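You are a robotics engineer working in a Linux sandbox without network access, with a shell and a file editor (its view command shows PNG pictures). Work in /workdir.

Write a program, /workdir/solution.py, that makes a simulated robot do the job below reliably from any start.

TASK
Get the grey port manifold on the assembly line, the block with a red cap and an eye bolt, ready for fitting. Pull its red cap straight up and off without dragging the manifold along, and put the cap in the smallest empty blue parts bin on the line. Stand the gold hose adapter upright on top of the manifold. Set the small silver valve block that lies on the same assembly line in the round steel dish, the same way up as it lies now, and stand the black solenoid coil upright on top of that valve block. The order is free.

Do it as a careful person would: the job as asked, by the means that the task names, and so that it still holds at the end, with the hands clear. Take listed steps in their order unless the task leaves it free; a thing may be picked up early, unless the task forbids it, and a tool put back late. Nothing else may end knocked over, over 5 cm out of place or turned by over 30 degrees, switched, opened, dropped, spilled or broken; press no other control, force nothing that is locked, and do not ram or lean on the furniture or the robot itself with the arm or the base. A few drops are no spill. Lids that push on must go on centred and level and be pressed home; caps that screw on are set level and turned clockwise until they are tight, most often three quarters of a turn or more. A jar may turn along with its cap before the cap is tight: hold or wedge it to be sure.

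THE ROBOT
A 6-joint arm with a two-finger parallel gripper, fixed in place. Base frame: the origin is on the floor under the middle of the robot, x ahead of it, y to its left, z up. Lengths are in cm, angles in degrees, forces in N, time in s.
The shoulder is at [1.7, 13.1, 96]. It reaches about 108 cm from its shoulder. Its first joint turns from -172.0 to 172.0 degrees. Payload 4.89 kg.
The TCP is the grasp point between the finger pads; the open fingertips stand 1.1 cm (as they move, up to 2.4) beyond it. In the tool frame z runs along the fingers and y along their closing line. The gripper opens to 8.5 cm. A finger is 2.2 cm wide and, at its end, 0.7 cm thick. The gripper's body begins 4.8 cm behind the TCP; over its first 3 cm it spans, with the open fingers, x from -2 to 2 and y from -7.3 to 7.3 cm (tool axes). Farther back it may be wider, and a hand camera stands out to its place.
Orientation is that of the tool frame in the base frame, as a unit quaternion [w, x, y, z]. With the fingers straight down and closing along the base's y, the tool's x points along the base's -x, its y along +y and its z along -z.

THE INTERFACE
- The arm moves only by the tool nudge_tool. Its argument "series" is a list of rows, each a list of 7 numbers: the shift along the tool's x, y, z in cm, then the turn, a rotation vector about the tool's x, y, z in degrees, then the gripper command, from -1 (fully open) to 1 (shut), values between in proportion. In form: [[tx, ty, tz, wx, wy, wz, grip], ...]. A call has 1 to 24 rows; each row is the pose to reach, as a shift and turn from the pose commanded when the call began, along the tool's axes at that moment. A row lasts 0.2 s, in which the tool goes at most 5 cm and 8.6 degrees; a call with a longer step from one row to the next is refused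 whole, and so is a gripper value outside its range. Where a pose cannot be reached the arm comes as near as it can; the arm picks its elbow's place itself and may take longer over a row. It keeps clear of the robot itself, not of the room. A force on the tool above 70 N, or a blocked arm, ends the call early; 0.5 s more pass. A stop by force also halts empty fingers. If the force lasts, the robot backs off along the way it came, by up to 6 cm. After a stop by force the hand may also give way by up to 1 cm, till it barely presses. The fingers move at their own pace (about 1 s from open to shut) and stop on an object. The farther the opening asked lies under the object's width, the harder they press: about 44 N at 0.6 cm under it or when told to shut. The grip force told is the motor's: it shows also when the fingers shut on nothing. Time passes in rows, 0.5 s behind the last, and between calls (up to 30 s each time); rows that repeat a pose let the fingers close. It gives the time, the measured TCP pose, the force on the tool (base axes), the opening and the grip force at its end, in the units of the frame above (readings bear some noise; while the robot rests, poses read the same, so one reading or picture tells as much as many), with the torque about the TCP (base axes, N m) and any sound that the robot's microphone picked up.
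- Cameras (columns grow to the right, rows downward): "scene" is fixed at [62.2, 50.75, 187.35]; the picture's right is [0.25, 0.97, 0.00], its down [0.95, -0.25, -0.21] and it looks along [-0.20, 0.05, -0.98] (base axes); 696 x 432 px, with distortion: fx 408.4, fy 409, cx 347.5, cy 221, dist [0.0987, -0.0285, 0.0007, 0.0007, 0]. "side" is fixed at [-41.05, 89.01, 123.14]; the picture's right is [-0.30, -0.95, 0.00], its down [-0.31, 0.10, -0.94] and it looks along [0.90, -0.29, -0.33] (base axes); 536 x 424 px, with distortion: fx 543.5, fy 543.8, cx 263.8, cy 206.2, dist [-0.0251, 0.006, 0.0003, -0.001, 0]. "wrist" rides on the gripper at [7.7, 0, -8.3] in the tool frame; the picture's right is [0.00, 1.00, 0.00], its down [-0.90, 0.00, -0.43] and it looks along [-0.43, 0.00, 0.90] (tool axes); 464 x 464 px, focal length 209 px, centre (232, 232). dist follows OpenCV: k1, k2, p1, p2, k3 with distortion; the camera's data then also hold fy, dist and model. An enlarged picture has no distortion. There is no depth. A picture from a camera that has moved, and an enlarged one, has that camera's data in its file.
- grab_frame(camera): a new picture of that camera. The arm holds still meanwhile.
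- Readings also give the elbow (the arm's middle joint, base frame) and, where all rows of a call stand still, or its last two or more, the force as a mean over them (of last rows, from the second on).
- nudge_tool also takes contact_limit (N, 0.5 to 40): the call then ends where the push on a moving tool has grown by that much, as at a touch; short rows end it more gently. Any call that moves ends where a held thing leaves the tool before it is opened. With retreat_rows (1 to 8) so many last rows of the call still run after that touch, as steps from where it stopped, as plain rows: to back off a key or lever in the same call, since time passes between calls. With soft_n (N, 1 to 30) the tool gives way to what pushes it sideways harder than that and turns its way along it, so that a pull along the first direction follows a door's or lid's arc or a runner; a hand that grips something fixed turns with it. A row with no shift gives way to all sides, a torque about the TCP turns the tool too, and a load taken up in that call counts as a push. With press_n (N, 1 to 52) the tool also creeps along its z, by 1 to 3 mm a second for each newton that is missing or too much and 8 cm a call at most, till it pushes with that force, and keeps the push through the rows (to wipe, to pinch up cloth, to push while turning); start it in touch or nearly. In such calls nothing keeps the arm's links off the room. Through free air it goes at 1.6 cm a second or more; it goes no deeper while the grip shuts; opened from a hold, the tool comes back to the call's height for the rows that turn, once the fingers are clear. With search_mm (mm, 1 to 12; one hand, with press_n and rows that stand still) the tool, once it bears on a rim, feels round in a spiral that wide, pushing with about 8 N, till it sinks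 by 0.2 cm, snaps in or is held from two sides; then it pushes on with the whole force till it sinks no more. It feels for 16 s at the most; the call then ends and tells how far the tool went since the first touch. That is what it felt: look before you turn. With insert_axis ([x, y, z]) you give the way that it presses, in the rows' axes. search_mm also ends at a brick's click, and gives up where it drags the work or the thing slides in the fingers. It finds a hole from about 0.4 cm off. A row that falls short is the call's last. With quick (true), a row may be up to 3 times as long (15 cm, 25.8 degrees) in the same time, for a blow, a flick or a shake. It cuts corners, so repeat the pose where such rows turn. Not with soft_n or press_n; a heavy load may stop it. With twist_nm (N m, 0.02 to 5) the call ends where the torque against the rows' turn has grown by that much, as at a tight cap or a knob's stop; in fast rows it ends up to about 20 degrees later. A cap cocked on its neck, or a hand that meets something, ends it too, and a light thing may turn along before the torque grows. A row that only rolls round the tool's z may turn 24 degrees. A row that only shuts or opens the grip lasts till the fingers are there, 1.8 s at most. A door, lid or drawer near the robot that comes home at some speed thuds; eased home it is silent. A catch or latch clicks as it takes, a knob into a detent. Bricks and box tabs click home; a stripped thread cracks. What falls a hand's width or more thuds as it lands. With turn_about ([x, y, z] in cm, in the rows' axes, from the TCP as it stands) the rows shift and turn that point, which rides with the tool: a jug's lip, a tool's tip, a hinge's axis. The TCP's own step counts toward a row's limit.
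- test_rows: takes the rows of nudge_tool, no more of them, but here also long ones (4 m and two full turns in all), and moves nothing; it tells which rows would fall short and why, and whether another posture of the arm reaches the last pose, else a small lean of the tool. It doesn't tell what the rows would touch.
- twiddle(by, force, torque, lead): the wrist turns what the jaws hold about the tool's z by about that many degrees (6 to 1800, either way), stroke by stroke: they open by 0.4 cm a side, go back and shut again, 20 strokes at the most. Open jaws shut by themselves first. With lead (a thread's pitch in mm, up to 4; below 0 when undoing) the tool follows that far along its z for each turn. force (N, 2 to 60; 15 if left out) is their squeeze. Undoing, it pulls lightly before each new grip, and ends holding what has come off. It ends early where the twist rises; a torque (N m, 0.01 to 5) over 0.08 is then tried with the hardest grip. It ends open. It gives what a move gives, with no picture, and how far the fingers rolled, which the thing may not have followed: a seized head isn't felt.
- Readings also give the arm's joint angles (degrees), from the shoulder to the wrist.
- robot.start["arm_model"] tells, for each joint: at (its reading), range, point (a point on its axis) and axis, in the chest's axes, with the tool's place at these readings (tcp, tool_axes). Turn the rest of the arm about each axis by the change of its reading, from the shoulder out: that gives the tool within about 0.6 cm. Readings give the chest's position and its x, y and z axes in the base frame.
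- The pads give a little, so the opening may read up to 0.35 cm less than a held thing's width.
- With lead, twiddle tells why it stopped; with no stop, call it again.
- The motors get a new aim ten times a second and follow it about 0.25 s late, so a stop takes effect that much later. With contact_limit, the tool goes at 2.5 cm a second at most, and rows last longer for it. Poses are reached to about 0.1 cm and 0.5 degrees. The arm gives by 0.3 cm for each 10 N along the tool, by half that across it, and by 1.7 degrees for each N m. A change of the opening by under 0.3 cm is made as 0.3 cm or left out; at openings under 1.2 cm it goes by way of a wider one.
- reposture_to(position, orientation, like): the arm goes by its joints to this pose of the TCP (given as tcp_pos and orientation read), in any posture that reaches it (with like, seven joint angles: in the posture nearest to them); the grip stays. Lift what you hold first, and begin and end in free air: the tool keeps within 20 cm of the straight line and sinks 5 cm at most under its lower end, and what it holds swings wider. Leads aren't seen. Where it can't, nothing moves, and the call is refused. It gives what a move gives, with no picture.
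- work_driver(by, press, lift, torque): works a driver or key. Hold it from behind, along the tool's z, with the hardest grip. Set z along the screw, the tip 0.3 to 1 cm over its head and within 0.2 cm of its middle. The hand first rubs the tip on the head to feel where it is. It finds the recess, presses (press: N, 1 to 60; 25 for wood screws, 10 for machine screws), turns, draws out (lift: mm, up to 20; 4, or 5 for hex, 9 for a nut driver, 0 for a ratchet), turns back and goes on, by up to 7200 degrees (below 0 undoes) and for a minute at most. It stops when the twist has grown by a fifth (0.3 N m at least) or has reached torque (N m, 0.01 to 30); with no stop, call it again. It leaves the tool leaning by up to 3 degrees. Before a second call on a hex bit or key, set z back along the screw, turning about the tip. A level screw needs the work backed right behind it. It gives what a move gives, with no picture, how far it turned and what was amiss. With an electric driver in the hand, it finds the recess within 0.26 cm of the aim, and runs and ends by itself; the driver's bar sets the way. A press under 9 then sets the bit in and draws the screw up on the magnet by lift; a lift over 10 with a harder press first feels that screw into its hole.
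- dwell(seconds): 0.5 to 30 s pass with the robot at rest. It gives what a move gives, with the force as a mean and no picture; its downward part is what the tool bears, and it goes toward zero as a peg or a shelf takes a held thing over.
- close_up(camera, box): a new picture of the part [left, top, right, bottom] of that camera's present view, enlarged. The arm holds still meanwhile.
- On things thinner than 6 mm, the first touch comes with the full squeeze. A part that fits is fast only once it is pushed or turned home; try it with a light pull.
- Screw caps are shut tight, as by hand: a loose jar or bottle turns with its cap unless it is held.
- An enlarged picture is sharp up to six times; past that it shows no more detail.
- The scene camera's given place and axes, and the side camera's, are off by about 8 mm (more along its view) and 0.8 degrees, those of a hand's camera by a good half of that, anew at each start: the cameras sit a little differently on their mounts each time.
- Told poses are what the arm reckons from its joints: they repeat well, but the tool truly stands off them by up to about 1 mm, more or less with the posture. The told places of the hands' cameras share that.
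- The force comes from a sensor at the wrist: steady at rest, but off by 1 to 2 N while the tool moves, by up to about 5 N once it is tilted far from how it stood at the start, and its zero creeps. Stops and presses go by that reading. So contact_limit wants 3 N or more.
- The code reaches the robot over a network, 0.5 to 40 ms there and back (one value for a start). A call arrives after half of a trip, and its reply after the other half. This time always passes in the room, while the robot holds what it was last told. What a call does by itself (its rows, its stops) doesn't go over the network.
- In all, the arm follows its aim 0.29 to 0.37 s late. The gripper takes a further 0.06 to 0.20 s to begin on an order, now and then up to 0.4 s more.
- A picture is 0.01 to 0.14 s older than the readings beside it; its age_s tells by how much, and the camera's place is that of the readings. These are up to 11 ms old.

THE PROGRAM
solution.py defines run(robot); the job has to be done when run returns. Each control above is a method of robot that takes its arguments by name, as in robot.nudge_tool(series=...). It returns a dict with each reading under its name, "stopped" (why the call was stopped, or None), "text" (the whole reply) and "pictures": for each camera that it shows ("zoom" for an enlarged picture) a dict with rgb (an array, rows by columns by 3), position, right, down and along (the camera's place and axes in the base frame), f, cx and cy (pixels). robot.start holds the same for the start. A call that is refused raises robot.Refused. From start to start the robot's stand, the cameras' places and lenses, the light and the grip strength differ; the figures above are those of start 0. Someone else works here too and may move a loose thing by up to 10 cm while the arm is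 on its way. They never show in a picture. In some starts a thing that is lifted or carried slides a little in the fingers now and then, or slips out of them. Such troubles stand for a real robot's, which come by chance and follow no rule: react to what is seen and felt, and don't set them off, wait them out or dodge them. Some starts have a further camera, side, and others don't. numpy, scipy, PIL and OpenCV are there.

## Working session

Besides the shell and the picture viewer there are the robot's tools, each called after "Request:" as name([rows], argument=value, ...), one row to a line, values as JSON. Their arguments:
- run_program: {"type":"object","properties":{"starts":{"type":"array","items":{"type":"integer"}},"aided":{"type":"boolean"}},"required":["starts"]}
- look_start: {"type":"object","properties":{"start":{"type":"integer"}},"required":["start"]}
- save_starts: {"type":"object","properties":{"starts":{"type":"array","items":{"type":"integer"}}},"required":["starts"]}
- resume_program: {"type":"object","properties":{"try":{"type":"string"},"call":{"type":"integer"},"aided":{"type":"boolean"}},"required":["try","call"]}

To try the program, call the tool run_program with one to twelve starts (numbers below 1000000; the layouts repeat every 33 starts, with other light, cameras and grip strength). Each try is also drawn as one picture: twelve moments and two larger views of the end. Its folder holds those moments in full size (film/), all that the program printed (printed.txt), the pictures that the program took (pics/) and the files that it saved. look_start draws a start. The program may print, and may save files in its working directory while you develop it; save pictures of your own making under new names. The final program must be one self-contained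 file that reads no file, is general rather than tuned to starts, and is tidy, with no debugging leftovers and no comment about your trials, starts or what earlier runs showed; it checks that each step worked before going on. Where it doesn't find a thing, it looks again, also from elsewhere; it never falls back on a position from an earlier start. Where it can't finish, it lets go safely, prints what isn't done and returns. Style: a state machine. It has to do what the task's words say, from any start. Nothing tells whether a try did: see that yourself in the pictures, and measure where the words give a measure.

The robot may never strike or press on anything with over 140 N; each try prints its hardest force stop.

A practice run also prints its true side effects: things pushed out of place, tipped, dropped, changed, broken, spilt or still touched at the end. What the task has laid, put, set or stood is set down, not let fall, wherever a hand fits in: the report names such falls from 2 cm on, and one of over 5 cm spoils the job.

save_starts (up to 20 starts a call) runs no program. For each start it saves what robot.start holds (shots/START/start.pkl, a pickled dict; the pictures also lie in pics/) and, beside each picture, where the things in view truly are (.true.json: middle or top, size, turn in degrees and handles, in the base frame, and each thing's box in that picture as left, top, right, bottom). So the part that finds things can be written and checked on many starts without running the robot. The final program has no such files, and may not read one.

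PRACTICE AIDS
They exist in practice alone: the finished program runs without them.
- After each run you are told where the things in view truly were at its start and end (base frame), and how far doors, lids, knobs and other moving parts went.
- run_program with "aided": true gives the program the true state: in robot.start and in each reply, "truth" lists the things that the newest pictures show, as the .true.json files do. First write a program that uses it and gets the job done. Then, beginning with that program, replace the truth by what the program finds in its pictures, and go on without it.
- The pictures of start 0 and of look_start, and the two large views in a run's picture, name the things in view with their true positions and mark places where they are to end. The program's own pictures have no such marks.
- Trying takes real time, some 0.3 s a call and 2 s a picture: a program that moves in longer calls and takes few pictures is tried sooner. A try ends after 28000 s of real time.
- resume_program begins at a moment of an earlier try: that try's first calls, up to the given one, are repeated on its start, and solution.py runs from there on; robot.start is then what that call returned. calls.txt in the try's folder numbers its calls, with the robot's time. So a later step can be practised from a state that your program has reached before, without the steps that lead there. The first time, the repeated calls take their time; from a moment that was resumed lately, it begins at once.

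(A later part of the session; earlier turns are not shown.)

```bash
cd /workdir; export PYTHONPATH=/workdir/dev:$PYTHONPATH; cat dev/wrap.py; cat dev/t7.py dev/show.py dev/txt.py dev/replay.py; cat runs/021_start39/events.txt | tail -40
```

```text
# ======== development recorder (not part of the final program)
import pickle, time, traceback
np.set_printoptions(precision=2, suppress=True, linewidth=200)
LOG = []; EV = []; TRUTH = {}; CUR = {}
TN = {'manifold':'port manifold','red cap':'port cap','hose adapter':'hose adapter','solenoid coil':'new solenoid coil','valve block':'valve block','steel dish':'steel parts dish','parts bin':'parts bin'}
def ev(*a): EV.append(' '.join(str(x) for x in a))
class Rec:
    def __init__(s, robot):
        s.r = robot; s.start = robot.start; s.Refused = robot.Refused; s.n = 0; s.t = 0; s.note(robot.start); LOG.append(('start', {}, robot.start, ''))
    def note(s, d):
        for t in d.get('truth') or []:
            if 'size' in t: TRUTH[t['name']] = t
    def __getattr__(s, name):
        def f(**kw):
            if 'HOOK' in globals(): kw = HOOK(s, name, kw) or kw
            d = getattr(s.r, name)(**kw); s.n += 1; s.note(d); s.t = d.get('time_s', s.t)
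            if name == 'nudge_tool': d = dict(d, pictures={})
            LOG.append((name, kw, d, CUR.get('state')))
            if d.get('stopped'): ev(f'  [{s.n}] stop: {d["stopped"][:70]} tcp {d["tcp_pos"]} F {d["contact_force"]}')
            return d
        return f
def err(model, pose):
    t = TRUTH.get(TN[model.name])
    if not t: return ''
    c = apply(pose, model.middle + (np.array([0, -0.6, 0]) if model is COIL else 0)) if model is not MANIFOLD else apply(pose, (0, 0, 2.8))
    return f"err {c - t['centre']} dyaw {wrapped(heading(pose[:3,0]) - t['yaw']):.0f} ttilt {t['tilt']}"
_fit = fit
def fit(views, model, pose, *a, **k):
    r = _fit(views, model, pose, *a, **k)
    ev(f"    fit[{len(LOG)-1}] {model.name} v{len(views)} s {r.score:.2f} sh {r.share:.2f} ev {r.evidence:.0f} at {r.pose[:3,3]} yaw {heading(r.pose[:3,0]):.0f} tilt {angle(r.pose[:3,2],Z):.0f} {err(model, r.pose)}")
    return r
_rate = rate
def rate(views, model, pose):
    r = _rate(views, model, pose)
    import sys
    who = sys._getframe(1).f_code.co_name
    if who in ('check_carrier', 'regauge'): ev(f"    rate[{len(LOG)-1}] {who} {model.name} s {r.score:.2f} sh {r.share:.2f} {err(model, pose)}")
    return r
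def run(robot):
    rec = Rec(robot); m = Mission(rec); CUR['m'] = m
    def wrap(name):
        f = getattr(m, name)
        def g():
            CUR['state'] = name; ev(f'[{rec.n}] t={rec.t} cpu={time.process_time()-t0:.0f} {name} {m.job.thing.model.name if m.job else ""} tcp {m.arm.pose[:3,3]} ang {hand_angles(m.arm.pose).round(0)} w {m.arm.opening} F {m.arm.force}')
            try: return f()
            except Exception as e:
                ev('  !!', repr(e)); raise
            finally:
                if name == 'map_line' and m.line: ev('  line', m.line.pose[:3,3], 'facing', round(m.line.facing,1), 'depth', m.line.depth, 'bays', len(m.line.bays))
                if name == 'calibrate': ev('  mount', m.arm.mount[:3,3], turn_vector(m.arm.mount[:3,:3]))
                if name == 'choose_bin' and m.bin: ev('  bin', np.ptp(m.bin.model.corners,axis=0), m.bin.pose[:3,3], heading(m.bin.pose[:3,0]), 'spots', np.array(m.blue_spots).round(0).tolist())
        setattr(m, name, g)
    for s in State:
        if hasattr(m, s.name.lower()): wrap(s.name.lower())
    t0 = time.process_time()
    try: m.run()
    except Exception:
        ev(traceback.format_exc()); print(traceback.format_exc()[-600:])
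    finally:
        ev(f'end t={rec.t} calls {rec.n} pics {sum(bool(l[2].get("pictures")) for l in LOG)} cpu {time.process_time()-t0:.0f}')
        open('events.txt', 'w').write('\n'.join(EV) + '\n'); pickle.dump(LOG, open('log.pkl', 'wb'))
from util import *
run=sys.argv[1]
L=pickle.load(open(f'runs/{run}/log.pkl','rb')); last=None
for i in range(int(sys.argv[2]),min(len(L),int(sys.argv[3]))):
    n,kw,d,st=L[i]
    for t in d.get('truth') or []:
        if sys.argv[4] in t['name'] and 'size' in t:
            s=f"{t['centre']} yaw {t['yaw']} tilt {t['tilt']} z {t['foot_top_z']}"
            if s!=last: print(i,st,n,d.get('time_s'),d.get('tcp_pos'),'w',d.get('grip_width'),'F',d.get('contact_force'),'|',s,'|',(d.get('stopped') or '')[:60])
            last=s
# show.py run idx... : montage of logged pictures (the nearest earlier picture)
from util import *
L=pickle.load(open(f'runs/{sys.argv[1]}/log.pkl','rb'))
ims=[]
for i in map(int,sys.argv[2:]):
    while not L[i][2].get('pictures'): i-=1
    P=L[i][2]['pictures']; p=P.get('zoom') or P['wrist']
    ims.append(txt(p['rgb'][:,:,::-1].copy(),str(i)))
cv2.imwrite('dev/a.png',mont(ims,min(4,len(ims)),400,400))
# txt.py run a b : texts of logged calls
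import sys,pickle,numpy as np
L=pickle.load(open(f'/workdir/runs/{sys.argv[1]}/log.pkl','rb'))
for i in range(int(sys.argv[2]),int(sys.argv[3])+1):
    n,kw,d,st=L[i]
    k={a:(np.round(b[-1],2).tolist(),len(b)) if a=='series' else b for a,b in kw.items()}
    print(i,st,n,k); print('    ',d['text'][:int(sys.argv[4]) if len(sys.argv)>4 else 500].replace('\n',' | '))
from util import *
class Stop(BaseException): pass
class Replay:
    class Refused(Exception): pass
    def __init__(s,run,upto): s.L=log(run); s.start=s.L[0][2]; s.n=0; s.upto=upto; s.mock=False
    def __getattr__(s,name):
        def f(**kw):
            if s.mock and name=='test_rows': return {'text':'ok'}
            if s.n>=s.upto: raise Stop()
            s.n+=1; assert s.L[s.n][0]==name,(s.n,name,s.L[s.n][0]); return s.L[s.n][2]
        return f
def state(run,upto):
    r=Replay(run,upto); m=S.Mission(r)
    try: m.run()
    except Stop: pass
    r.mock=True
    return m
def freeze(m):
    l=m.line
    return dict(line=dict(pose=l.pose,facing=l.facing,across=l.across,depth=l.depth,bays=l.bays),things=[(t.model.name,t.pose,np.ptp(t.model.corners,axis=0)) for t in l.things],mount=m.arm.mount,pose=m.arm.pose,start=m.arm.robot.start)
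def thaw(d):
    class R:
        start=d['start']; Refused=Replay.Refused
        def test_rows(s,**k): return {'text':'ok'}
    m=S.Mission(R()); l=m.line=S.Line.__new__(S.Line); l.__dict__.update(d['line']); l.things=[]
    m.arm.mount=d['mount']; m.arm.pose=d['pose']; m.planner=S.Planner(m.arm,l)
    for n,p,sz in d['things']:
        t=[t for t in [m.manifold,m.cap,*m.parts] if t.model.name==n]
        if t: t=t[0]
        elif m.bin.model is None: t=m.bin; t.model=S.bin_model(*sz)
        else: t=S.Thing(S.bin_model(*sz))
        t.pose=p; l.things.append(t)
    return m
if __name__=='__main__':
    m=state(sys.argv[1],int(sys.argv[2])); pickle.dump(freeze(m),open(f'dev/st_{sys.argv[1]}_{sys.argv[2]}.pkl','wb'))
    rate[211] regauge hose adapter s 0.83 sh 0.74 err [ 0.03  0.06 -0.21] dyaw -1 ttilt 0
    fit[211] hose adapter v1 s 0.99 sh 0.78 ev 61 at [49.4  48.03 79.42] yaw 47 tilt 1 err [ 0.09 -0.08 -0.18] dyaw -1 ttilt 0
    fit[211] hose adapter v1 s 0.99 sh 0.78 ev 61 at [49.41 48.05 79.39] yaw 47 tilt 0 err [ 0.1  -0.07 -0.21] dyaw -1 ttilt 0
    fit[211] hose adapter v1 s 0.98 sh 0.78 ev 59 at [49.41 48.04 79.47] yaw 47 tilt 3 err [ 0.04 -0.13 -0.13] dyaw -1 ttilt 0
    fit[211] hose adapter v1 s 0.86 sh 0.82 ev 45 at [49.43 48.1  79.52] yaw 47 tilt 11 err [-0.12 -0.27 -0.12] dyaw -1 ttilt 0
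[211] t=188.3 cpu=37 carry hose adapter tcp [49.24 48.06 83.31] ang [47.  5.  0.] w 2.08 F [ 0.8  1.3 -0.8]
    rate[215] regauge hose adapter s 0.99 sh 0.78 err [ 0.11 -0.03 -0.26] dyaw -1 ttilt 0
    fit[215] hose adapter v1 s 0.98 sh 0.79 ev 61 at [49.42 48.01 85.36] yaw 47 tilt 1 err [ 0.1  -0.01 -0.24] dyaw -1 ttilt 0
    fit[215] hose adapter v1 s 0.98 sh 0.79 ev 61 at [49.42 48.02 85.35] yaw 47 tilt 1 err [ 0.1  -0.01 -0.25] dyaw -1 ttilt 0
    fit[215] hose adapter v1 s 0.98 sh 0.79 ev 60 at [49.41 48.   85.45] yaw 47 tilt 4 err [ 0.03 -0.09 -0.15] dyaw -1 ttilt 0
    fit[215] hose adapter v1 s 0.86 sh 0.83 ev 46 at [49.41 48.03 85.56] yaw 47 tilt 11 err [-0.13 -0.24 -0.08] dyaw -1 ttilt 0
    rate[217] check_carrier manifold s 0.80 sh 0.29 err [ 0.09 -0.02 -0.27] dyaw 0 ttilt 0
    rate[219] check_carrier manifold s 0.94 sh 0.85 err [ 0.09 -0.02 -0.27] dyaw 0 ttilt 0
[219] t=201.9 cpu=37 set_down hose adapter tcp [34.8  63.32 89.23] ang [45.  5. -0.] w 2.08 F [ 0.8  0.9 -0.8]
    rate[220] regauge hose adapter s 0.99 sh 0.78 err [ 0.14 -0.05 -0.26] dyaw -1 ttilt 1
    fit[220] hose adapter v1 s 0.99 sh 0.79 ev 62 at [34.93 63.28 85.39] yaw 45 tilt 1 err [ 0.11 -0.03 -0.21] dyaw -1 ttilt 1
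    fit[220] hose adapter v1 s 0.99 sh 0.79 ev 62 at [34.94 63.29 85.36] yaw 45 tilt 0 err [ 0.13 -0.01 -0.24] dyaw -1 ttilt 1
    fit[220] hose adapter v1 s 0.99 sh 0.79 ev 62 at [34.94 63.29 85.39] yaw 45 tilt 1 err [ 0.1  -0.04 -0.21] dyaw -1 ttilt 1
    fit[220] hose adapter v1 s 0.85 sh 0.81 ev 44 at [35.02 63.37 85.35] yaw 45 tilt 8 err [ 0.03 -0.11 -0.27] dyaw -1 ttilt 1
  [222] stop: stopped in row 6: the force on the tool changed by as much as was aske tcp [34.94, 63.36, 87.31] F [-0.2, 0.3, 0.6]
[222] t=204.9 cpu=38 release hose adapter tcp [34.94 63.36 87.31] ang [45.  5.  0.] w 2.08 F [-0.2  0.3  0.6]
[224] t=208.8 cpu=38 locate hose adapter tcp [34.33 62.7  97.29] ang [45.  5.  0.] w 3.88 F [ 0.7  0.7 -0.2]
    fit[229] manifold v1 s 0.95 sh 1.00 ev 97 at [33.31 61.53 77.73] yaw 45 tilt 0 err [ 0.11  0.03 -0.27] dyaw 0 ttilt 0
    fit[230] hose adapter v1 s 1.00 sh 0.91 ev 73 at [34.98 63.29 83.33] yaw 46 tilt 0 err [ 0.08 -0.01 -0.27] dyaw 0 ttilt 0
[230] t=211.7 cpu=38 next_job hose adapter tcp [ 30.97  59.25 100.66] ang [45. 10.  0.] w 8.48 F [1.4 1.5 0.7]
[230] t=211.7 cpu=38 locate valve block tcp [ 30.97  59.25 100.66] ang [45. 10.  0.] w 8.48 F [1.4 1.5 0.7]
  !! Trouble('there is no clear way for the hand')
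[269] t=211.7 cpu=39 next_job valve block tcp [ 30.97  59.25 100.66] ang [45. 10.  0.] w 8.48 F [1.4 1.5 0.7]
[269] t=211.7 cpu=39 locate valve block tcp [ 30.97  59.25 100.66] ang [45. 10.  0.] w 8.48 F [1.4 1.5 0.7]
  !! Trouble('there is no clear way for the hand')
[308] t=211.7 cpu=40 next_job valve block tcp [ 30.97  59.25 100.66] ang [45. 10.  0.] w 8.48 F [1.4 1.5 0.7]
[308] t=211.7 cpu=40 locate valve block tcp [ 30.97  59.25 100.66] ang [45. 10.  0.] w 8.48 F [1.4 1.5 0.7]
  !! Trouble('there is no clear way for the hand')
[347] t=211.7 cpu=41 next_job valve block tcp [ 30.97  59.25 100.66] ang [45. 10.  0.] w 8.48 F [1.4 1.5 0.7]
[347] t=211.7 cpu=41 locate red cap tcp [ 30.97  59.25 100.66] ang [45. 10.  0.] w 8.48 F [1.4 1.5 0.7]
    fit[351] parts bin v1 s 1.00 sh 1.00 ev 58 at [29.14 86.32 77.73] yaw 135 tilt 0 err [ 0.14  0.12 -0.4 ] dyaw 90 ttilt 0
    fit[352] red cap v1 s 1.00 sh 0.86 ev 45 at [28.17 85.31 78.03] yaw 75 tilt 0 err [ 0.07  0.01 -0.27] dyaw 1 ttilt 0
[352] t=219.5 cpu=41 next_job red cap tcp [25.51 82.66 97.78] ang [45. 10. -0.] w 8.48 F [0.6 0.8 0.5]
[352] t=219.5 cpu=41 finish red cap tcp [25.51 82.66 97.78] ang [45. 10. -0.] w 8.48 F [0.6 0.8 0.5]
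end t=222.6 calls 354 pics 59 cpu 41
```

```bash
cd /workdir; cat runs/021_start31/events.txt | tail -120
```

```text
[437] t=441.6 cpu=61 recover solenoid coil tcp [67.26 -8.02 80.9 ] ang [-94.  35.   5.] w 5.77 F [ 0.  -0.1  3.7]
[441] t=449.8 cpu=61 next_job solenoid coil tcp [66.68 -2.33 88.94] ang [-94.  35.   5.] w 6.2 F [ 0.4 -0.1  0.6]
[441] t=449.8 cpu=61 locate solenoid coil tcp [66.68 -2.33 88.94] ang [-94.  35.   5.] w 6.2 F [ 0.4 -0.1  0.6]
    fit[446] valve block v1 s 0.98 sh 1.00 ev 128 at [ 55.98 -23.02  79.27] yaw 15 tilt 0 err [-0.02  0.08 -0.13] dyaw -0 ttilt 0
    fit[446] valve block v1 s 0.97 sh 1.00 ev 103 at [ 55.99 -23.01  79.27] yaw -165 tilt 0 err [-0.01  0.09 -0.13] dyaw 180 ttilt 0
    fit[451] solenoid coil v1 s 0.98 sh 1.00 ev 53 at [ 66.86 -10.61  79.77] yaw 179 tilt 90 err [-0.34  0.19 -1.03] dyaw -1 ttilt 90
    fit[451] solenoid coil v1 s 0.41 sh 1.00 ev -11 at [70.12 -8.4  79.77] yaw -90 tilt 90 err [ 0.22 -0.16 -1.03] dyaw 90 ttilt 90
    fit[451] solenoid coil v1 s 0.90 sh 1.00 ev 45 at [66.94 -5.41 79.77] yaw -1 tilt 90 err [-0.46  0.19 -1.03] dyaw 179 ttilt 90
    fit[451] solenoid coil v1 s 0.23 sh 1.00 ev -30 at [65.06 -8.59 79.77] yaw 100 tilt 90 err [ 0.33  0.02 -1.03] dyaw -80 ttilt 90
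[453] t=459.3 cpu=62 approach solenoid coil tcp [64.06 -8.68 96.99] ang [ 0. 10.  0.] w 8.46 F [0.  0.3 0.7]
    fit[457] solenoid coil v1 s 0.98 sh 1.00 ev 44 at [ 66.79 -10.68  79.77] yaw 179 tilt 90 err [-0.41  0.12 -1.03] dyaw -1 ttilt 90
    fit[459] solenoid coil v1 s 0.99 sh 1.00 ev 44 at [ 66.79 -10.6   79.77] yaw 179 tilt 90 err [-0.42  0.2  -1.03] dyaw -1 ttilt 90
    fit[461] solenoid coil v1 s 0.81 sh 1.00 ev 34 at [ 66.72 -10.55  79.92] yaw 179 tilt 90 err [-0.48  0.25 -0.88] dyaw -1 ttilt 90
[461] t=471.1 cpu=62 grip solenoid coil tcp [66.82 -7.79 80.93] ang [ 87. -25.  -5.] w 7.22 F [0.6 0.3 0.4]
  !! Trouble('the fingers did not close on the solenoid coil')
[462] t=473.1 cpu=62 recover solenoid coil tcp [66.82 -7.79 80.99] ang [ 87. -25.  -5.] w 5.77 F [0.6 0.9 3.2]
[466] t=481.3 cpu=62 next_job solenoid coil tcp [66.2  -3.54 89.88] ang [ 87. -25.  -5.] w 6.2 F [ 0.8  0.6 -0.1]
[466] t=481.3 cpu=62 locate solenoid coil tcp [66.2  -3.54 89.88] ang [ 87. -25.  -5.] w 6.2 F [ 0.8  0.6 -0.1]
    fit[471] valve block v1 s 0.99 sh 1.00 ev 130 at [ 56.03 -22.96  79.27] yaw 14 tilt 0 err [ 0.03  0.14 -0.13] dyaw -1 ttilt 0
    fit[471] valve block v1 s 0.98 sh 1.00 ev 105 at [ 56.04 -22.95  79.27] yaw -166 tilt 0 err [ 0.04  0.15 -0.13] dyaw 179 ttilt 0
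    fit[475] solenoid coil v1 s 0.98 sh 1.00 ev 53 at [ 66.36 -10.62  79.77] yaw 178 tilt 90 err [-0.41  0.17 -1.03] dyaw -2 ttilt 90
    fit[475] solenoid coil v1 s 0.22 sh 1.00 ev -32 at [69.5  -8.63 79.77] yaw -105 tilt 90 err [ 0.1   0.31 -1.03] dyaw 75 ttilt 90
    fit[475] solenoid coil v1 s 0.89 sh 1.00 ev 44 at [66.48 -5.43 79.77] yaw -2 tilt 90 err [-0.54  0.18 -1.03] dyaw 178 ttilt 90
    fit[475] solenoid coil v1 s 0.26 sh 1.00 ev -28 at [63.96 -8.64 79.77] yaw 107 tilt 90 err [-0.44  0.29 -1.03] dyaw -73 ttilt 90
[477] t=490.1 cpu=63 approach solenoid coil tcp [63.63 -8.2  96.95] ang [ 0. 10. -0.] w 8.46 F [-0.2  0.9  0.5]
    fit[481] solenoid coil v1 s 0.99 sh 1.00 ev 56 at [ 66.35 -10.83  79.77] yaw 179 tilt 90 err [-0.46 -0.03 -1.03] dyaw -1 ttilt 90
    fit[483] solenoid coil v1 s 0.82 sh 1.00 ev 36 at [ 66.27 -10.8   79.77] yaw 179 tilt 90 err [-0.53  0.   -1.03] dyaw -1 ttilt 90
    fit[485] solenoid coil v1 s 1.00 sh 1.00 ev 45 at [ 66.25 -10.68  80.04] yaw 178 tilt 90 err [-0.54  0.12 -0.76] dyaw -2 ttilt 90
[485] t=502.4 cpu=63 grip solenoid coil tcp [66.25 -7.81 80.75] ang [ 85. -45.  -6.] w 7.22 F [-0.2  0.6  0.9]
  !! Trouble('the fingers did not close on the solenoid coil')
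[486] t=504.6 cpu=63 recover solenoid coil tcp [66.26 -7.81 80.83] ang [ 85. -45.  -6.] w 5.77 F [-0.6  0.   1.3]
[490] t=513.5 cpu=63 next_job solenoid coil tcp [65.95 -0.73 87.82] ang [ 84. -45.  -6.] w 6.2 F [-0.2  0.2  1.1]
[490] t=513.5 cpu=63 locate solenoid coil tcp [65.95 -0.73 87.82] ang [ 84. -45.  -6.] w 6.2 F [-0.2  0.2  1.1]
    fit[495] valve block v1 s 0.99 sh 1.00 ev 129 at [ 55.93 -23.06  79.27] yaw 15 tilt 0 err [-0.07  0.04 -0.13] dyaw -0 ttilt 0
    fit[495] valve block v1 s 0.98 sh 1.00 ev 104 at [ 55.94 -23.05  79.27] yaw -165 tilt 0 err [-0.06  0.05 -0.13] dyaw 180 ttilt 0
    fit[499] solenoid coil v1 s 0.98 sh 1.00 ev 53 at [ 65.78 -10.72  79.77] yaw 178 tilt 90 err [-0.39  0.17 -1.03] dyaw -2 ttilt 90
    fit[499] solenoid coil v1 s 0.23 sh 1.00 ev -30 at [68.82 -8.84 79.77] yaw -107 tilt 90 err [ 0.04  0.27 -1.03] dyaw 73 ttilt 90
    fit[499] solenoid coil v1 s 0.90 sh 1.00 ev 44 at [65.92 -5.53 79.77] yaw -2 tilt 90 err [-0.51  0.17 -1.03] dyaw 178 ttilt 90
    fit[499] solenoid coil v1 s 0.23 sh 1.00 ev -31 at [63.4  -8.72 79.77] yaw 107 tilt 90 err [-0.41  0.3  -1.03] dyaw -73 ttilt 90
[502] t=522.0 cpu=64 approach solenoid coil tcp [63.14 -8.4  96.97] ang [ 0. 10.  0.] w 8.46 F [0.5 0.7 0.3]
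    fit[506] solenoid coil v1 s 0.64 sh 1.00 ev 17 at [ 65.78 -11.23  79.77] yaw 180 tilt 90 err [-0.46 -0.33 -1.03] dyaw -0 ttilt 90
    fit[508] solenoid coil v1 s 0.55 sh 1.00 ev 7 at [ 65.51 -11.36  79.77] yaw 177 tilt 90 err [-0.59 -0.47 -1.03] dyaw -3 ttilt 90
  !! Trouble('the solenoid coil is no longer where it was')
[508] t=531.8 cpu=64 recover solenoid coil tcp [65.52 -5.   83.97] ang [-94.  45.   6.] w 7.22 F [-0.1  0.8  0.5]
[511] t=539.1 cpu=64 next_job solenoid coil tcp [65.03  2.11 91.05] ang [-94.  45.   6.] w 7.22 F [-0.6  0.3  0.6]
[511] t=539.1 cpu=64 locate solenoid coil tcp [65.03  2.11 91.05] ang [-94.  45.   6.] w 7.22 F [-0.6  0.3  0.6]
    fit[516] valve block v1 s 0.99 sh 1.00 ev 130 at [ 55.97 -23.02  79.27] yaw 15 tilt 0 err [-0.03  0.08 -0.13] dyaw -0 ttilt 0
    fit[516] valve block v1 s 0.98 sh 1.00 ev 104 at [ 55.98 -23.02  79.27] yaw -165 tilt 0 err [-0.02  0.08 -0.13] dyaw 180 ttilt 0
    fit[520] solenoid coil v1 s 0.97 sh 1.00 ev 53 at [ 65.8  -10.71  79.77] yaw 178 tilt 90 err [-0.38  0.19 -1.03] dyaw -2 ttilt 90
    fit[520] solenoid coil v1 s 0.41 sh 1.00 ev -10 at [69.   -8.55 79.77] yaw -91 tilt 90 err [ 0.1  -0.16 -1.03] dyaw 89 ttilt 90
    fit[520] solenoid coil v1 s 0.92 sh 1.00 ev 47 at [65.92 -5.51 79.77] yaw -2 tilt 90 err [-0.5   0.19 -1.03] dyaw 178 ttilt 90
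    fit[520] solenoid coil v1 s 0.38 sh 1.00 ev -14 at [63.91 -8.54 79.77] yaw 87 tilt 90 err [ 0.2  -0.43 -1.03] dyaw -93 ttilt 90
[525] t=547.4 cpu=65 approach solenoid coil tcp [62.57 -8.78 96.93] ang [ 0. 10.  0.] w 8.46 F [-0.1  0.7  0. ]
    fit[529] solenoid coil v1 s 0.84 sh 1.00 ev 38 at [ 65.75 -10.88  79.77] yaw 178 tilt 90 err [-0.43  0.02 -1.03] dyaw -2 ttilt 90
    fit[531] solenoid coil v1 s 0.96 sh 1.00 ev 41 at [ 65.71 -10.81  79.77] yaw 178 tilt 90 err [-0.46  0.09 -1.03] dyaw -2 ttilt 90
    fit[534] solenoid coil v1 s 1.00 sh 1.00 ev 45 at [ 65.66 -10.75  80.04] yaw 178 tilt 90 err [-0.51  0.14 -0.76] dyaw -2 ttilt 90
[534] t=560.0 cpu=65 grip solenoid coil tcp [65.8  -7.87 80.86] ang [ 85. -35.  -5.] w 7.22 F [0.  0.5 0.5]
  !! Trouble('the fingers did not close on the solenoid coil')
[535] t=562.2 cpu=65 recover solenoid coil tcp [65.74 -7.84 80.94] ang [ 85. -35.  -5.] w 5.77 F [0.3 0.9 1.4]
[539] t=570.4 cpu=65 next_job solenoid coil tcp [65.25 -2.16 89.04] ang [ 85. -35.  -5.] w 6.2 F [-0.3  0.1  0.4]
[539] t=570.4 cpu=65 locate solenoid coil tcp [65.25 -2.16 89.04] ang [ 85. -35.  -5.] w 6.2 F [-0.3  0.1  0.4]
    fit[544] valve block v1 s 0.98 sh 1.00 ev 124 at [ 56.   -23.03  79.27] yaw 14 tilt 0 err [-0.    0.07 -0.13] dyaw -1 ttilt 0
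    fit[544] valve block v1 s 0.98 sh 1.00 ev 98 at [ 56.01 -23.03  79.27] yaw -166 tilt 0 err [ 0.01  0.07 -0.13] dyaw 179 ttilt 0
    fit[548] solenoid coil v1 s 0.98 sh 1.00 ev 53 at [ 65.24 -10.77  79.77] yaw 178 tilt 90 err [-0.41  0.12 -1.03] dyaw -1 ttilt 90
    fit[548] solenoid coil v1 s 0.24 sh 1.00 ev -30 at [68.25 -8.87 79.77] yaw -107 tilt 90 err [-0.02  0.22 -1.03] dyaw 74 ttilt 90
    fit[548] solenoid coil v1 s 0.89 sh 1.00 ev 43 at [65.43 -5.58 79.77] yaw -2 tilt 90 err [-0.53  0.13 -1.03] dyaw 179 ttilt 90
    fit[548] solenoid coil v1 s 0.25 sh 1.00 ev -29 at [62.86 -8.75 79.77] yaw 106 tilt 90 err [-0.43  0.24 -1.03] dyaw -73 ttilt 90
[551] t=578.8 cpu=66 approach solenoid coil tcp [62.52 -8.4  96.93] ang [ 0. 10. -0.] w 8.5 F [0.4 0.7 0.5]
    fit[555] solenoid coil v1 s 0.83 sh 1.00 ev 37 at [ 65.2  -11.08  79.77] yaw 178 tilt 90 err [-0.47 -0.18 -1.03] dyaw -1 ttilt 90
    fit[557] solenoid coil v1 s 0.78 sh 1.00 ev 34 at [ 65.25 -11.1   79.77] yaw 178 tilt 90 err [-0.42 -0.2  -1.03] dyaw -1 ttilt 90
    fit[559] solenoid coil v1 s 0.87 sh 1.00 ev 47 at [ 65.12 -10.89  80.  ] yaw 177 tilt 90 err [-0.5   0.01 -0.79] dyaw -2 ttilt 90
[559] t=590.9 cpu=66 grip solenoid coil tcp [65.29 -8.23 80.89] ang [-95.  30.   5.] w 7.22 F [-0.9  0.8 -0.1]
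  !! Trouble('the fingers did not close on the solenoid coil')
[560] t=593.1 cpu=66 recover solenoid coil tcp [65.3  -8.22 80.97] ang [-95.  30.   5.] w 5.77 F [-1.2  1.3  4.6]
[565] t=602.6 cpu=66 next_job solenoid coil tcp [64.75 -3.23 89.61] ang [-95.  30.   5.] w 6.2 F [-0.4  0.9 -0.5]
[565] t=602.6 cpu=66 locate solenoid coil tcp [64.75 -3.23 89.61] ang [-95.  30.   5.] w 6.2 F [-0.4  0.9 -0.5]
    fit[570] valve block v1 s 0.99 sh 1.00 ev 130 at [ 55.95 -23.    79.27] yaw 15 tilt 0 err [-0.05  0.1  -0.13] dyaw -0 ttilt 0
    fit[570] valve block v1 s 0.98 sh 1.00 ev 105 at [ 55.96 -23.    79.27] yaw -165 tilt 0 err [-0.04  0.1  -0.13] dyaw 180 ttilt 0
    fit[574] solenoid coil v1 s 0.97 sh 1.00 ev 53 at [ 64.85 -10.77  79.77] yaw 178 tilt 90 err [-0.29  0.13 -1.03] dyaw -1 ttilt 90
    fit[574] solenoid coil v1 s 0.41 sh 1.00 ev -11 at [68.17 -8.63 79.77] yaw -91 tilt 90 err [ 0.27 -0.24 -1.03] dyaw 90 ttilt 90
    fit[574] solenoid coil v1 s 0.89 sh 1.00 ev 44 at [65.04 -5.58 79.77] yaw -2 tilt 90 err [-0.41  0.13 -1.03] dyaw 179 ttilt 90
    fit[574] solenoid coil v1 s 0.23 sh 1.00 ev -30 at [63.08 -8.71 79.77] yaw 100 tilt 90 err [ 0.35 -0.01 -1.03] dyaw -79 ttilt 90
[578] t=611.3 cpu=67 approach solenoid coil tcp [62.15 -8.71 96.97] ang [ 0. 10. -0.] w 8.5 F [-0.6  0.3  0.1]
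    fit[582] solenoid coil v1 s 1.00 sh 1.00 ev 45 at [ 64.76 -10.83  79.77] yaw 178 tilt 90 err [-0.4   0.07 -1.03] dyaw -1 ttilt 90
    fit[584] solenoid coil v1 s 0.98 sh 1.00 ev 43 at [ 64.73 -10.79  79.77] yaw 178 tilt 90 err [-0.42  0.11 -1.03] dyaw -1 ttilt 90
    fit[586] solenoid coil v1 s 0.98 sh 1.00 ev 43 at [ 64.67 -10.79  80.03] yaw 178 tilt 90 err [-0.47  0.11 -0.77] dyaw -1 ttilt 90
[586] t=623.1 cpu=67 grip solenoid coil tcp [64.82 -7.89 80.88] ang [ 85. -30.  -5.] w 7.22 F [0.5 0.3 0.4]
  !! Trouble('the fingers did not close on the solenoid coil')
[587] t=625.1 cpu=67 recover solenoid coil tcp [64.83 -7.87 80.96] ang [ 85. -30.  -4.] w 5.77 F [0.  0.  3.6]
[591] t=633.5 cpu=67 next_job solenoid coil tcp [64.37 -2.92 89.48] ang [ 85. -30.  -5.] w 6.2 F [-0.6  0.3  0.3]
[591] t=633.5 cpu=67 locate solenoid coil tcp [64.37 -2.92 89.48] ang [ 85. -30.  -5.] w 6.2 F [-0.6  0.3  0.3]
    fit[597] valve block v1 s 0.98 sh 1.00 ev 128 at [ 55.98 -22.97  79.27] yaw 15 tilt 0 err [-0.02  0.13 -0.13] dyaw -0 ttilt 0
    fit[597] valve block v1 s 0.98 sh 1.00 ev 104 at [ 55.99 -22.97  79.27] yaw -165 tilt 0 err [-0.01  0.13 -0.13] dyaw 180 ttilt 0
    fit[601] solenoid coil v1 s 0.98 sh 1.00 ev 53 at [ 64.31 -10.72  79.77] yaw 177 tilt 90 err [-0.41  0.17 -1.03] dyaw -1 ttilt 90
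    fit[601] solenoid coil v1 s 0.41 sh 1.00 ev -11 at [67.65 -8.62 79.77] yaw -92 tilt 90 err [ 0.15 -0.2  -1.03] dyaw 90 ttilt 90
    fit[601] solenoid coil v1 s 0.91 sh 1.00 ev 46 at [64.55 -5.53 79.77] yaw -3 tilt 90 err [-0.53  0.18 -1.03] dyaw 179 ttilt 90
    fit[601] solenoid coil v1 s 0.24 sh 1.00 ev -30 at [62.35 -8.62 79.77] yaw 99 tilt 90 err [ 0.02  0.06 -1.03] dyaw -79 ttilt 90
[604] t=643.0 cpu=68 approach solenoid coil tcp [61.55 -8.36 96.99] ang [ 0. 10. -0.] w 8.46 F [-0.2  0.4  0.4]
    fit[608] solenoid coil v1 s 0.73 sh 1.00 ev 29 at [ 64.26 -11.15  79.77] yaw 178 tilt 90 err [-0.49 -0.26 -1.03] dyaw -0 ttilt 90
    fit[610] solenoid coil v1 s 0.64 sh 1.00 ev 18 at [ 64.34 -11.19  79.77] yaw 179 tilt 90 err [-0.48 -0.29 -1.03] dyaw 1 ttilt 90
    fit[612] solenoid coil v1 s 0.90 sh 1.00 ev 36 at [ 64.49 -10.88  80.11] yaw -179 tilt 90 err [-0.39  0.02 -0.69] dyaw 3 ttilt 90
[612] t=655.0 cpu=68 grip solenoid coil tcp [64.36 -8.2  80.86] ang [-94.  40.   5.] w 7.22 F [-1.   0.9  1.6]
  !! Trouble('the fingers did not close on the solenoid coil')
[613] t=657.2 cpu=68 recover solenoid coil tcp [64.4  -8.17 80.91] ang [-94.  40.   5.] w 5.77 F [-1.   0.3  3.3]
[617] t=666.1 cpu=68 next_job solenoid coil tcp [63.84 -1.71 88.49] ang [-94.  40.   5.] w 6.2 F [-0.9  0.5  0.4]
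[617] t=666.1 cpu=68 locate red cap tcp [63.84 -1.71 88.49] ang [-94.  40.   5.] w 6.2 F [-0.9  0.5  0.4]
    fit[622] parts bin v1 s 1.00 sh 1.00 ev 59 at [76.64 40.72 77.87] yaw 90 tilt 0 err [ 0.14  0.22 -0.28] dyaw 90 ttilt 0
    fit[623] red cap v1 s 1.00 sh 1.00 ev 57 at [76.52 40.58 78.17] yaw 15 tilt 0 err [ 0.02  0.18 -0.13] dyaw -0 ttilt 0
[623] t=672.3 cpu=68 next_job red cap tcp [73.36 40.46 97.93] ang [ 0. 10. -0.] w 8.5 F [-0.1  0.8  0.2]
[623] t=672.3 cpu=68 locate hose adapter tcp [73.36 40.46 97.93] ang [ 0. 10. -0.] w 8.5 F [-0.1  0.8  0.2]
    fit[629] manifold v1 s 0.94 sh 0.99 ev 93 at [62.05 20.15 77.87] yaw -0 tilt 0 err [ 0.05  0.15 -0.13] dyaw -0 ttilt 0
    fit[630] hose adapter v1 s 1.00 sh 0.91 ev 73 at [64.54 20.07 83.47] yaw 60 tilt 0 err [ 0.04  0.17 -0.13] dyaw 60 ttilt 0
[630] t=676.0 cpu=68 next_job hose adapter tcp [ 58.82  19.92 100.84] ang [ 0. 10. -0.] w 8.5 F [-0.6  0.3 -0.1]
[630] t=676.0 cpu=68 locate valve block tcp [ 58.82  19.92 100.84] ang [ 0. 10. -0.] w 8.5 F [-0.6  0.3 -0.1]
    fit[634] steel dish v1 s 1.00 sh 0.94 ev 119 at [ 55.97 -22.91  77.87] yaw -0 tilt 0 err [-0.03  0.09 -0.16] dyaw -0 ttilt 0
    fit[635] valve block v1 s 0.98 sh 1.00 ev 139 at [ 55.99 -22.98  79.27] yaw 14 tilt 0 err [-0.01  0.12 -0.13] dyaw -1 ttilt 0
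    fit[635] valve block v1 s 0.98 sh 1.00 ev 115 at [ 56.   -22.98  79.27] yaw -166 tilt 0 err [ 0.    0.12 -0.13] dyaw 179 ttilt 0
[635] t=680.3 cpu=69 next_job valve block tcp [ 52.67 -23.11  97.11] ang [ 0. 10.  0.] w 8.46 F [-0.7  0.8  0.6]
[635] t=680.3 cpu=69 finish valve block tcp [ 52.67 -23.11  97.11] ang [ 0. 10.  0.] w 8.46 F [-0.7  0.8  0.6]
end t=682.5 calls 637 pics 145 cpu 69
```

```bash
cd /workdir; export PYTHONPATH=/workdir/dev:$PYTHONPATH; python3 dev/txt.py 021_start39 224 240 420; grep -v "fit\[\|rate\[" runs/021_start31/events.txt | sed -n 30,75p | cut -c1-190; python3 dev/t7.py 021_start31 270 440 'new solenoid' | cut -c1-230
```

```text
224 release nudge_tool {'series': ([-0.0, -0.0, -10.0, 0.0, -0.0, 0.0, 0.08], 10)}
     time_s: 208.8 | tcp_pos: [34.33, 62.7, 97.29] | orientation: [0.036, -0.384, 0.922, 0.018] | contact_force: [0.7, 0.7, -0.2] | wrist_torque: [-0.1, 0.09, -0.04] | grip_width: 3.88 | grasp_force: 0.1 | joint angles: [54.6, 26.3, 0.0, 83.8, 114.6, 90.5, 9.4] | elbow: [16.32, 15.81, 134.1] | joints allow a turn about the tool's z of: [160.0, -180.0] | chest position: [0.01, -0.0, 95.99] | chest axes: [[1.0, 0.0, 0.0], [0.0, 1.0, 0.0], [0.0, 
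225 locate test_rows {'series': ([4.56, -0.06, -3.76, 0.34, -5.4, 0.16, 0.08], 1)}
     every row is in reach
226 locate nudge_tool {'series': ([0.0, 0.0, 0.0, 0.0, 0.0, 0.0, -1.0], 1)}
     time_s: 210.2 | tcp_pos: [34.32, 62.66, 97.28] | orientation: [0.038, -0.387, 0.921, 0.016] | contact_force: [0.2, 1.1, -0.3] | mean force: [0.4, 1.03, -0.18] | wrist_torque: [-0.15, 0.02, -0.04] | grip_width: 8.48 | grasp_force: 0.1 | joint angles: [54.7, 26.2, 0.0, 84.0, 114.9, 90.8, 9.1] | elbow: [16.3, 15.69, 134.12] | joints allow a turn about the tool's z of: [160.0, -180.0] | chest position: [0.01, -0.0, 95.99] | chest axes: [[1.0, 0
227 locate test_rows {'series': ([4.51, -0.02, -3.77, 0.07, -5.27, 0.55, -1.0], 2)}
     every row is in reach
228 locate nudge_tool {'series': ([4.51, -0.02, -3.77, 0.07, -5.27, 0.55, -1.0], 4)}
     time_s: 211.7 | tcp_pos: [30.97, 59.25, 100.66] | orientation: [0.08, -0.382, 0.92, 0.034] | contact_force: [1.4, 1.5, 0.7] | wrist_torque: [-0.2, 0.19, -0.02] | grip_width: 8.48 | grasp_force: 0.0 | joint angles: [55.8, 16.9, 0.0, 93.8, 120.6, 91.8, 10.6] | elbow: [12.41, 10.58, 136.69] | joints allow a turn about the tool's z of: [160.0, -180.0] | chest position: [-0.0, -0.01, 95.99] | chest axes: [[1.0, 0.0, 0.0001], [0.0, 1.0, 0.0001]
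229 locate close_up {'camera': 'wrist', 'box': [143, 101, 326, 284]}
     2.54 times; it has an f, cx and cy of its own
230 locate close_up {'camera': 'wrist', 'box': [195, 185, 273, 263]}
     5.95 times; it has an f, cx and cy of its own
231 locate test_rows {'series': ([-11.46, -93.24, 5.58, 0.09, -0.03, 0.06, -1.0], 12)}
     would fall short: row 11, 12 (row 11: joint 3 at its end (1 is at the shoulder); short by 1.7 cm and 0.0 degrees; no clear posture reaches the last pose from here)
232 locate test_rows {'series': ([-9.75, -94.67, 5.05, -7.08, 4.63, -54.48, -1.0], 12)}
     would fall short: row 11, 12 (row 11: joint 3 at its end (1 is at the shoulder); short by 6.0 cm and 3.0 degrees; no clear posture reaches the last pose from here)
233 locate test_rows {'series': ([-9.81, -91.83, 5.07, 7.25, 4.54, 54.61, -1.0], 12)}
     would fall short: row 12 (row 12: joint 3 at its end (1 is at the shoulder); short by 7.9 cm and 4.0 degrees; no clear posture reaches the last pose from here)
234 locate test_rows {'series': ([-11.96, -93.24, 8.7, 0.11, -25.03, 0.04, -1.0], 12)}
     every row is in reach
235 locate test_rows {'series': ([-11.96, -93.24, 8.7, 0.11, -25.03, 0.04, -1.0], 13)}
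     would fall short: row 12, 13 (row 12: joint 3 at its end (1 is at the shoulder); short by 1.6 cm and 0.0 degrees; another posture of the arm reaches the last pose)
236 locate test_rows {'series': ([-11.96, -93.24, 8.7, 0.11, -25.03, 0.04, -1.0], 15)}
     would fall short: row 13, 14 (row 13: joint 3 at its end (1 is at the shoulder); short by 2.1 cm and 0.0 degrees; another posture of the arm reaches the last pose)
237 locate test_rows {'series': ([-11.96, -93.24, 8.7, 0.11, -25.03, 0.04, -1.0], 15)}
     would fall short: row 13, 14 (row 13: joint 3 at its end (1 is at the shoulder); short by 2.8 cm and 1.0 degrees; another posture of the arm reaches the last pose)
238 locate test_rows {'series': ([-11.96, -93.24, 8.7, 0.11, -25.03, 0.04, -1.0], 14)}
     would fall short: row 13, 14 (row 13: joint 3 at its end (1 is at the shoulder); short by 1.6 cm and 0.0 degrees; another posture of the arm reaches the last pose)
239 locate test_rows {'series': ([-11.96, -93.24, 8.7, 0.11, -25.03, 0.04, -1.0], 15)}
     would fall short: row 13, 14, 15 (row 13: joint 3 at its end (1 is at the shoulder); short by 3.4 cm and 1.0 degrees; another posture of the arm reaches the last pose)
240 locate test_rows {'series': ([-11.96, -93.24, 8.7, 0.11, -25.03, 0.04, -1.0], 16)}
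     would fall short: row 14, 15 (row 14: joint 3 at its end (1 is at the shoulder); short by 2.1 cm and 0.0 degrees; another posture of the arm reaches the last pose)
[228] t=205.5 cpu=38 set_down hose adapter tcp [64.55 19.96 89.24] ang [15.  4.  0.] w 2.03 F [-0.1  0.2 -0.8]
  [231] stop: stopped in row 6: the force on the tool changed by as much as was aske tcp [64.62, 19.98, 87.66] F [0.0, 0.6, 0.4]
[231] t=208.4 cpu=39 release hose adapter tcp [64.62 19.98 87.66] ang [15.  4. -0.] w 2.03 F [0.  0.6 0.4]
[233] t=212.3 cpu=39 locate hose adapter tcp [64.03 19.87 97.65] ang [15.  3. -0.] w 3.94 F [ 0.2  0.9 -0.3]
[239] t=215.7 cpu=39 next_job hose adapter tcp [ 58.88  20.   100.82] ang [ 0. 10.  0.] w 8.5 F [ 0.1  0.9 -0.1]
[239] t=215.7 cpu=39 locate valve block tcp [ 58.88  20.   100.82] ang [ 0. 10.  0.] w 8.5 F [ 0.1  0.9 -0.1]
[249] t=222.4 cpu=39 approach valve block tcp [ 72.22 -21.67  97.57] ang [ 0. 10. -0.] w 8.5 F [-0.1  0.4 -0.2]
[257] t=232.4 cpu=40 grip valve block tcp [ 79.19 -21.29  82.57] ang [20. 50. -0.] w 7.84 F [-0.9  0.7  0.7]
[258] t=234.6 cpu=40 lift valve block tcp [ 79.18 -21.33  82.58] ang [19. 50.  0.] w 4.99 F [-2.2 -2.8  0. ]
[260] t=236.7 cpu=40 carry valve block tcp [ 79.25 -21.32  84.25] ang [19. 50.  0.] w 4.99 F [ -0.7  -0.3 -10.6]
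[271] t=250.9 cpu=41 set_down valve block tcp [ 55.81 -23.16  88.87] ang [15. 48.  0.] w 4.99 F [ -0.8  -0.1 -11.4]
  [274] stop: stopped in row 12: the force on the tool changed by as much as was ask tcp [55.92, -23.13, 84.18] F [-0.9, 0.0, -10.4]
[274] t=254.9 cpu=41 release valve block tcp [ 55.92 -23.13  84.18] ang [15. 46.  0.] w 4.99 F [ -0.9   0.  -10.4]
[276] t=258.8 cpu=41 locate valve block tcp [ 48.91 -24.92  91.07] ang [15. 46. -0.] w 6.86 F [-0.9 -0.3 -0.2]
[282] t=262.8 cpu=41 next_job valve block tcp [ 52.82 -23.16  97.23] ang [ 0. 10.  0.] w 8.5 F [-0.6  0.3 -0.6]
[282] t=262.8 cpu=41 locate solenoid coil tcp [ 52.82 -23.16  97.23] ang [ 0. 10.  0.] w 8.5 F [-0.6  0.3 -0.6]
[293] t=267.3 cpu=42 approach solenoid coil tcp [54.8  -6.17 97.72] ang [ 0. 10.  0.] w 8.5 F [-0.8  0.6  0.3]
[301] t=276.0 cpu=42 grip solenoid coil tcp [58.05 -6.43 80.82] ang [ 0.  5. -0.] w 8.5 F [0.2 0.4 0.5]
[302] t=278.4 cpu=42 lift solenoid coil tcp [58.05 -6.44 80.84] ang [ 0.  5. -0.] w 5.62 F [0.4 0.5 0.2]
[304] t=280.5 cpu=43 carry solenoid coil tcp [58.08 -6.47 82.48] ang [ 0.  5. -0.] w 5.62 F [ 0.1  0.5 -3. ]
  [311] stop: stopped in row 3: the held thing left the tool; the commanded pose is  tcp [57.47, -11.46, 89.2] F [-0.1, 0.8, -0.2]
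  !! Trouble('it slipped out of the fingers')
[311] t=287.9 cpu=43 recover solenoid coil tcp [ 57.47 -11.46  89.2 ] ang [ 4.  5. -0.] w 1.76 F [-0.1  0.8 -0.2]
[314] t=295.1 cpu=43 next_job solenoid coil tcp [ 56.56 -11.52  99.17] ang [ 4.  5. -0.] w 0.0 F [ 0.6  0.2 -0.1]
[314] t=295.1 cpu=43 locate solenoid coil tcp [ 56.56 -11.52  99.17] ang [ 4.  5. -0.] w 0.0 F [ 0.6  0.2 -0.1]
[333] t=306.4 cpu=51 approach solenoid coil tcp [ 55.62 -13.82 102.57] ang [55.  5.  0.] w 8.5 F [ 0.  -0.1 -0.4]
[342] t=325.2 cpu=51 grip solenoid coil tcp [63.32 -9.1  80.65] ang [-82.  25.   0.] w 8.03 F [-0.6  0.5  0.1]
[343] t=327.6 cpu=51 lift solenoid coil tcp [63.3  -9.08 80.65] ang [-82.  25.  -0.] w 5.19 F [-1.1  1.   0.4]
[345] t=329.7 cpu=51 carry solenoid coil tcp [63.32 -9.07 82.31] ang [-82.  25.  -0.] w 5.19 F [ 0.4  1.5 -2.3]
[352] t=336.0 cpu=51 set_down solenoid coil tcp [67.27 -7.91 84.05] ang [ 0. 30. -0.] w 5.19 F [-0.3  0.  -2.6]
  [355] stop: stopped in row 10: the force on the tool changed by as much as was ask tcp [67.14, -8.07, 80.79] F [-1.1, 0.0, -1.8]
[355] t=339.5 cpu=52 release solenoid coil tcp [67.14 -8.07 80.79] ang [ 0. 34.  0.] w 5.19 F [-1.1  0.  -1.8]
[357] t=343.4 cpu=52 locate solenoid coil tcp [61.5  -8.07 89.06] ang [ 0. 34.  0.] w 7.06 F [-0.5  0.2  0.5]
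[368] t=349.9 cpu=52 approach solenoid coil tcp [64.4  -8.03 97.29] ang [ 0. 10. -0.] w 8.5 F [0.6 0.5 0.9]
[379] t=363.5 cpu=53 grip solenoid coil tcp [68.28 -7.65 80.63] ang [ 90. -45.   0.] w 8.5 F [ 0.3 -0.3  0.9]
[380] t=365.7 cpu=53 lift solenoid coil tcp [68.32 -7.72 80.68] ang [ 89. -45.  -0.] w 5.62 F [-0.4  0.5  1. ]
  !! Trouble('the solenoid coil slid in the fingers')
[382] t=367.8 cpu=53 recover solenoid coil tcp [68.3  -7.75 82.34] ang [ 89. -45.  -0.] w 5.62 F [ 0.  -0.1  1.1]
  [384] stop: stopped in row 2: the force on the tool changed by as much as was aske tcp [68.31, -7.74, 82.34] F [-0.1, 0.5, 0.9]
[387] t=377.6 cpu=53 next_job solenoid coil tcp [68.32 -0.66 89.35] ang [ 89. -45.  -0.] w 7.45 F [0.3 0.3 0.6]
[387] t=377.6 cpu=53 locate solenoid coil tcp [68.32 -0.66 89.35] ang [ 89. -45.  -0.] w 7.45 F [0.3 0.3 0.6]
[402] t=391.3 cpu=60 approach solenoid coil tcp [ 65.75 -11.15 102.17] ang [55.  5. -0.] w 8.5 F [-0.2  1.1  0.1]
[411] t=407.5 cpu=61 grip solenoid coil tcp [67.72 -7.68 80.88] ang [ 87. -35.  -5.] w 7.25 F [-0.2  0.4  0.5]
  !! Trouble('the fingers did not close on the solenoid coil')
[412] t=409.7 cpu=61 recover solenoid coil tcp [67.74 -7.66 80.94] ang [ 87. -35.  -5.] w 5.77 F [0.3 0.2 3.8]
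[416] t=418.5 cpu=61 next_job solenoid coil tcp [67.24 -1.93 89.01] ang [ 87. -35.  -5.] w 6.2 F [-0.3  0.1  0.4]
270 carry nudge_tool 250.9 [55.81, -23.16, 88.87] w 4.99 F [-0.8, -0.1, -11.4] | [58.0, -6.6, 80.6] yaw 0.0 tilt 0 z [78.0, 83.2] | 
302 grip nudge_tool 278.4 [58.05, -6.44, 80.84] w 5.62 F [0.4, 0.5, 0.2] | [58.0, -6.5, 80.6] yaw 1.0 tilt 0 z [78.0, 83.2] | 
303 lift nudge_tool 280.5 [58.08, -6.47, 82.48] w 5.62 F [0.1, 0.5, -3.0] | [58.0, -6.5, 82.2] yaw 1.0 tilt 0 z [79.6, 84.8] | 
307 carry nudge_tool 284.2 [58.13, -6.44, 89.33] w 5.62 F [-0.4, 1.0, -3.7] | [58.0, -6.5, 89.1] yaw 1.0 tilt 0 z [86.5, 91.7] | 
309 carry nudge_tool 285.3 [58.07, -6.56, 89.21] w 5.62 F [-0.4, 0.7, -3.6] | [58.0, -6.5, 89.0] yaw 1.0 tilt 0 z [86.4, 91.6] | 
311 carry nudge_tool 287.9 [57.47, -11.46, 89.2] w 1.76 F [-0.1, 0.8, -0.2] | [63.3, -10.0, 80.2] yaw 99.0 tilt 90 z [78.0, 82.4] | stopped in row 3: the held thing left the tool; the commande
343 grip nudge_tool 327.6 [63.3, -9.08, 80.65] w 5.19 F [-1.1, 1.0, 0.4] | [63.4, -10.0, 80.2] yaw -167.0 tilt 90 z [78.0, 82.4] | 
344 lift nudge_tool 329.7 [63.32, -9.07, 82.31] w 5.19 F [0.4, 1.5, -2.3] | [63.4, -10.0, 81.9] yaw 105.0 tilt 90 z [79.7, 84.1] | 
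346 carry test_rows None None w None F None | [63.4, -10.0, 81.9] yaw 110.0 tilt 90 z [79.7, 84.1] | 
347 carry test_rows None None w None F None | [63.4, -10.0, 81.9] yaw 109.0 tilt 90 z [79.7, 84.1] | 
348 carry test_rows None None w None F None | [63.4, -10.0, 81.9] yaw 108.0 tilt 90 z [79.7, 84.1] | 
349 carry nudge_tool 331.4 [63.31, -9.09, 84.06] w 5.19 F [-0.6, 1.0, -2.5] | [63.4, -10.0, 83.6] yaw 88.0 tilt 90 z [81.4, 85.8] | 
351 carry nudge_tool 332.5 [63.31, -9.08, 84.04] w 5.19 F [-0.5, 0.4, -2.5] | [63.4, -10.0, 83.6] yaw 112.0 tilt 90 z [81.4, 85.8] | 
352 carry nudge_tool 336.0 [67.27, -7.91, 84.05] w 5.19 F [-0.3, 0.0, -2.6] | [68.2, -7.9, 83.7] yaw 3.0 tilt 90 z [81.3, 86.1] | 
354 set_down nudge_tool 337.1 [67.04, -7.97, 84.05] w 5.19 F [-0.5, -0.2, -3.6] | [68.0, -8.0, 83.8] yaw 0.0 tilt 90 z [81.1, 86.4] | 
355 set_down nudge_tool 339.5 [67.14, -8.07, 80.79] w 5.19 F [-1.1, 0.0, -1.8] | [68.1, -8.0, 80.5] yaw 1.0 tilt 90 z [77.9, 83.1] | stopped in row 10: the force on the tool changed by as much 
356 release nudge_tool 340.8 [67.06, -8.01, 80.79] w 7.06 F [-1.0, 0.3, -0.4] | [68.4, -8.0, 80.2] yaw -179.0 tilt 90 z [78.0, 82.4] | 
380 grip nudge_tool 365.7 [68.32, -7.72, 80.68] w 5.62 F [-0.4, 0.5, 1.0] | [68.3, -8.0, 80.2] yaw 87.0 tilt 90 z [78.0, 82.4] | 
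381 lift nudge_tool 367.8 [68.3, -7.75, 82.34] w 5.62 F [0.0, -0.1, 1.1] | [68.3, -8.1, 80.2] yaw -91.0 tilt 90 z [78.0, 82.4] | 
383 recover dwell 370.5 [68.3, -7.75, 82.35] w 5.62 F [-0.2, 0.9, 0.8] | [68.3, -8.1, 80.2] yaw 100.0 tilt 90 z [78.0, 82.4] | 
384 recover nudge_tool 371.5 [68.31, -7.74, 82.34] w 5.62 F [-0.1, 0.5, 0.9] | [68.3, -8.1, 80.2] yaw 107.0 tilt 90 z [78.0, 82.4] | stopped in row 2: the force on the tool changed by as much a
385 recover nudge_tool 372.9 [68.31, -7.74, 82.35] w 7.45 F [-0.4, 0.4, 0.7] | [68.3, -8.1, 80.2] yaw -179.0 tilt 90 z [78.0, 82.4] | 
412 grip nudge_tool 409.7 [67.74, -7.66, 80.94] w 5.77 F [0.3, 0.2, 3.8] | [67.8, -8.1, 80.2] yaw -1.0 tilt 90 z [78.0, 82.4] | 
413 recover dwell 412.2 [67.74, -7.65, 80.94] w 5.77 F [-0.3, 0.2, 4.6] | [67.8, -8.1, 80.2] yaw -2.0 tilt 90 z [78.0, 82.4] | 
414 recover nudge_tool 413.9 [67.75, -7.65, 80.84] w 6.2 F [-0.8, 0.4, 1.1] | [67.8, -8.1, 80.2] yaw -180.0 tilt 90 z [78.0, 82.4] | 
437 grip nudge_tool 441.6 [67.26, -8.02, 80.9] w 5.77 F [0.0, -0.1, 3.7] | [67.3, -8.2, 80.2] yaw -1.0 tilt 90 z [78.0, 82.4] | 
439 recover nudge_tool 445.1 [67.26, -8.02, 80.8] w 6.2 F [0.2, 0.2, 0.1] | [67.3, -8.2, 80.2] yaw -180.0 tilt 90 z [78.0, 82.4] | 
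```

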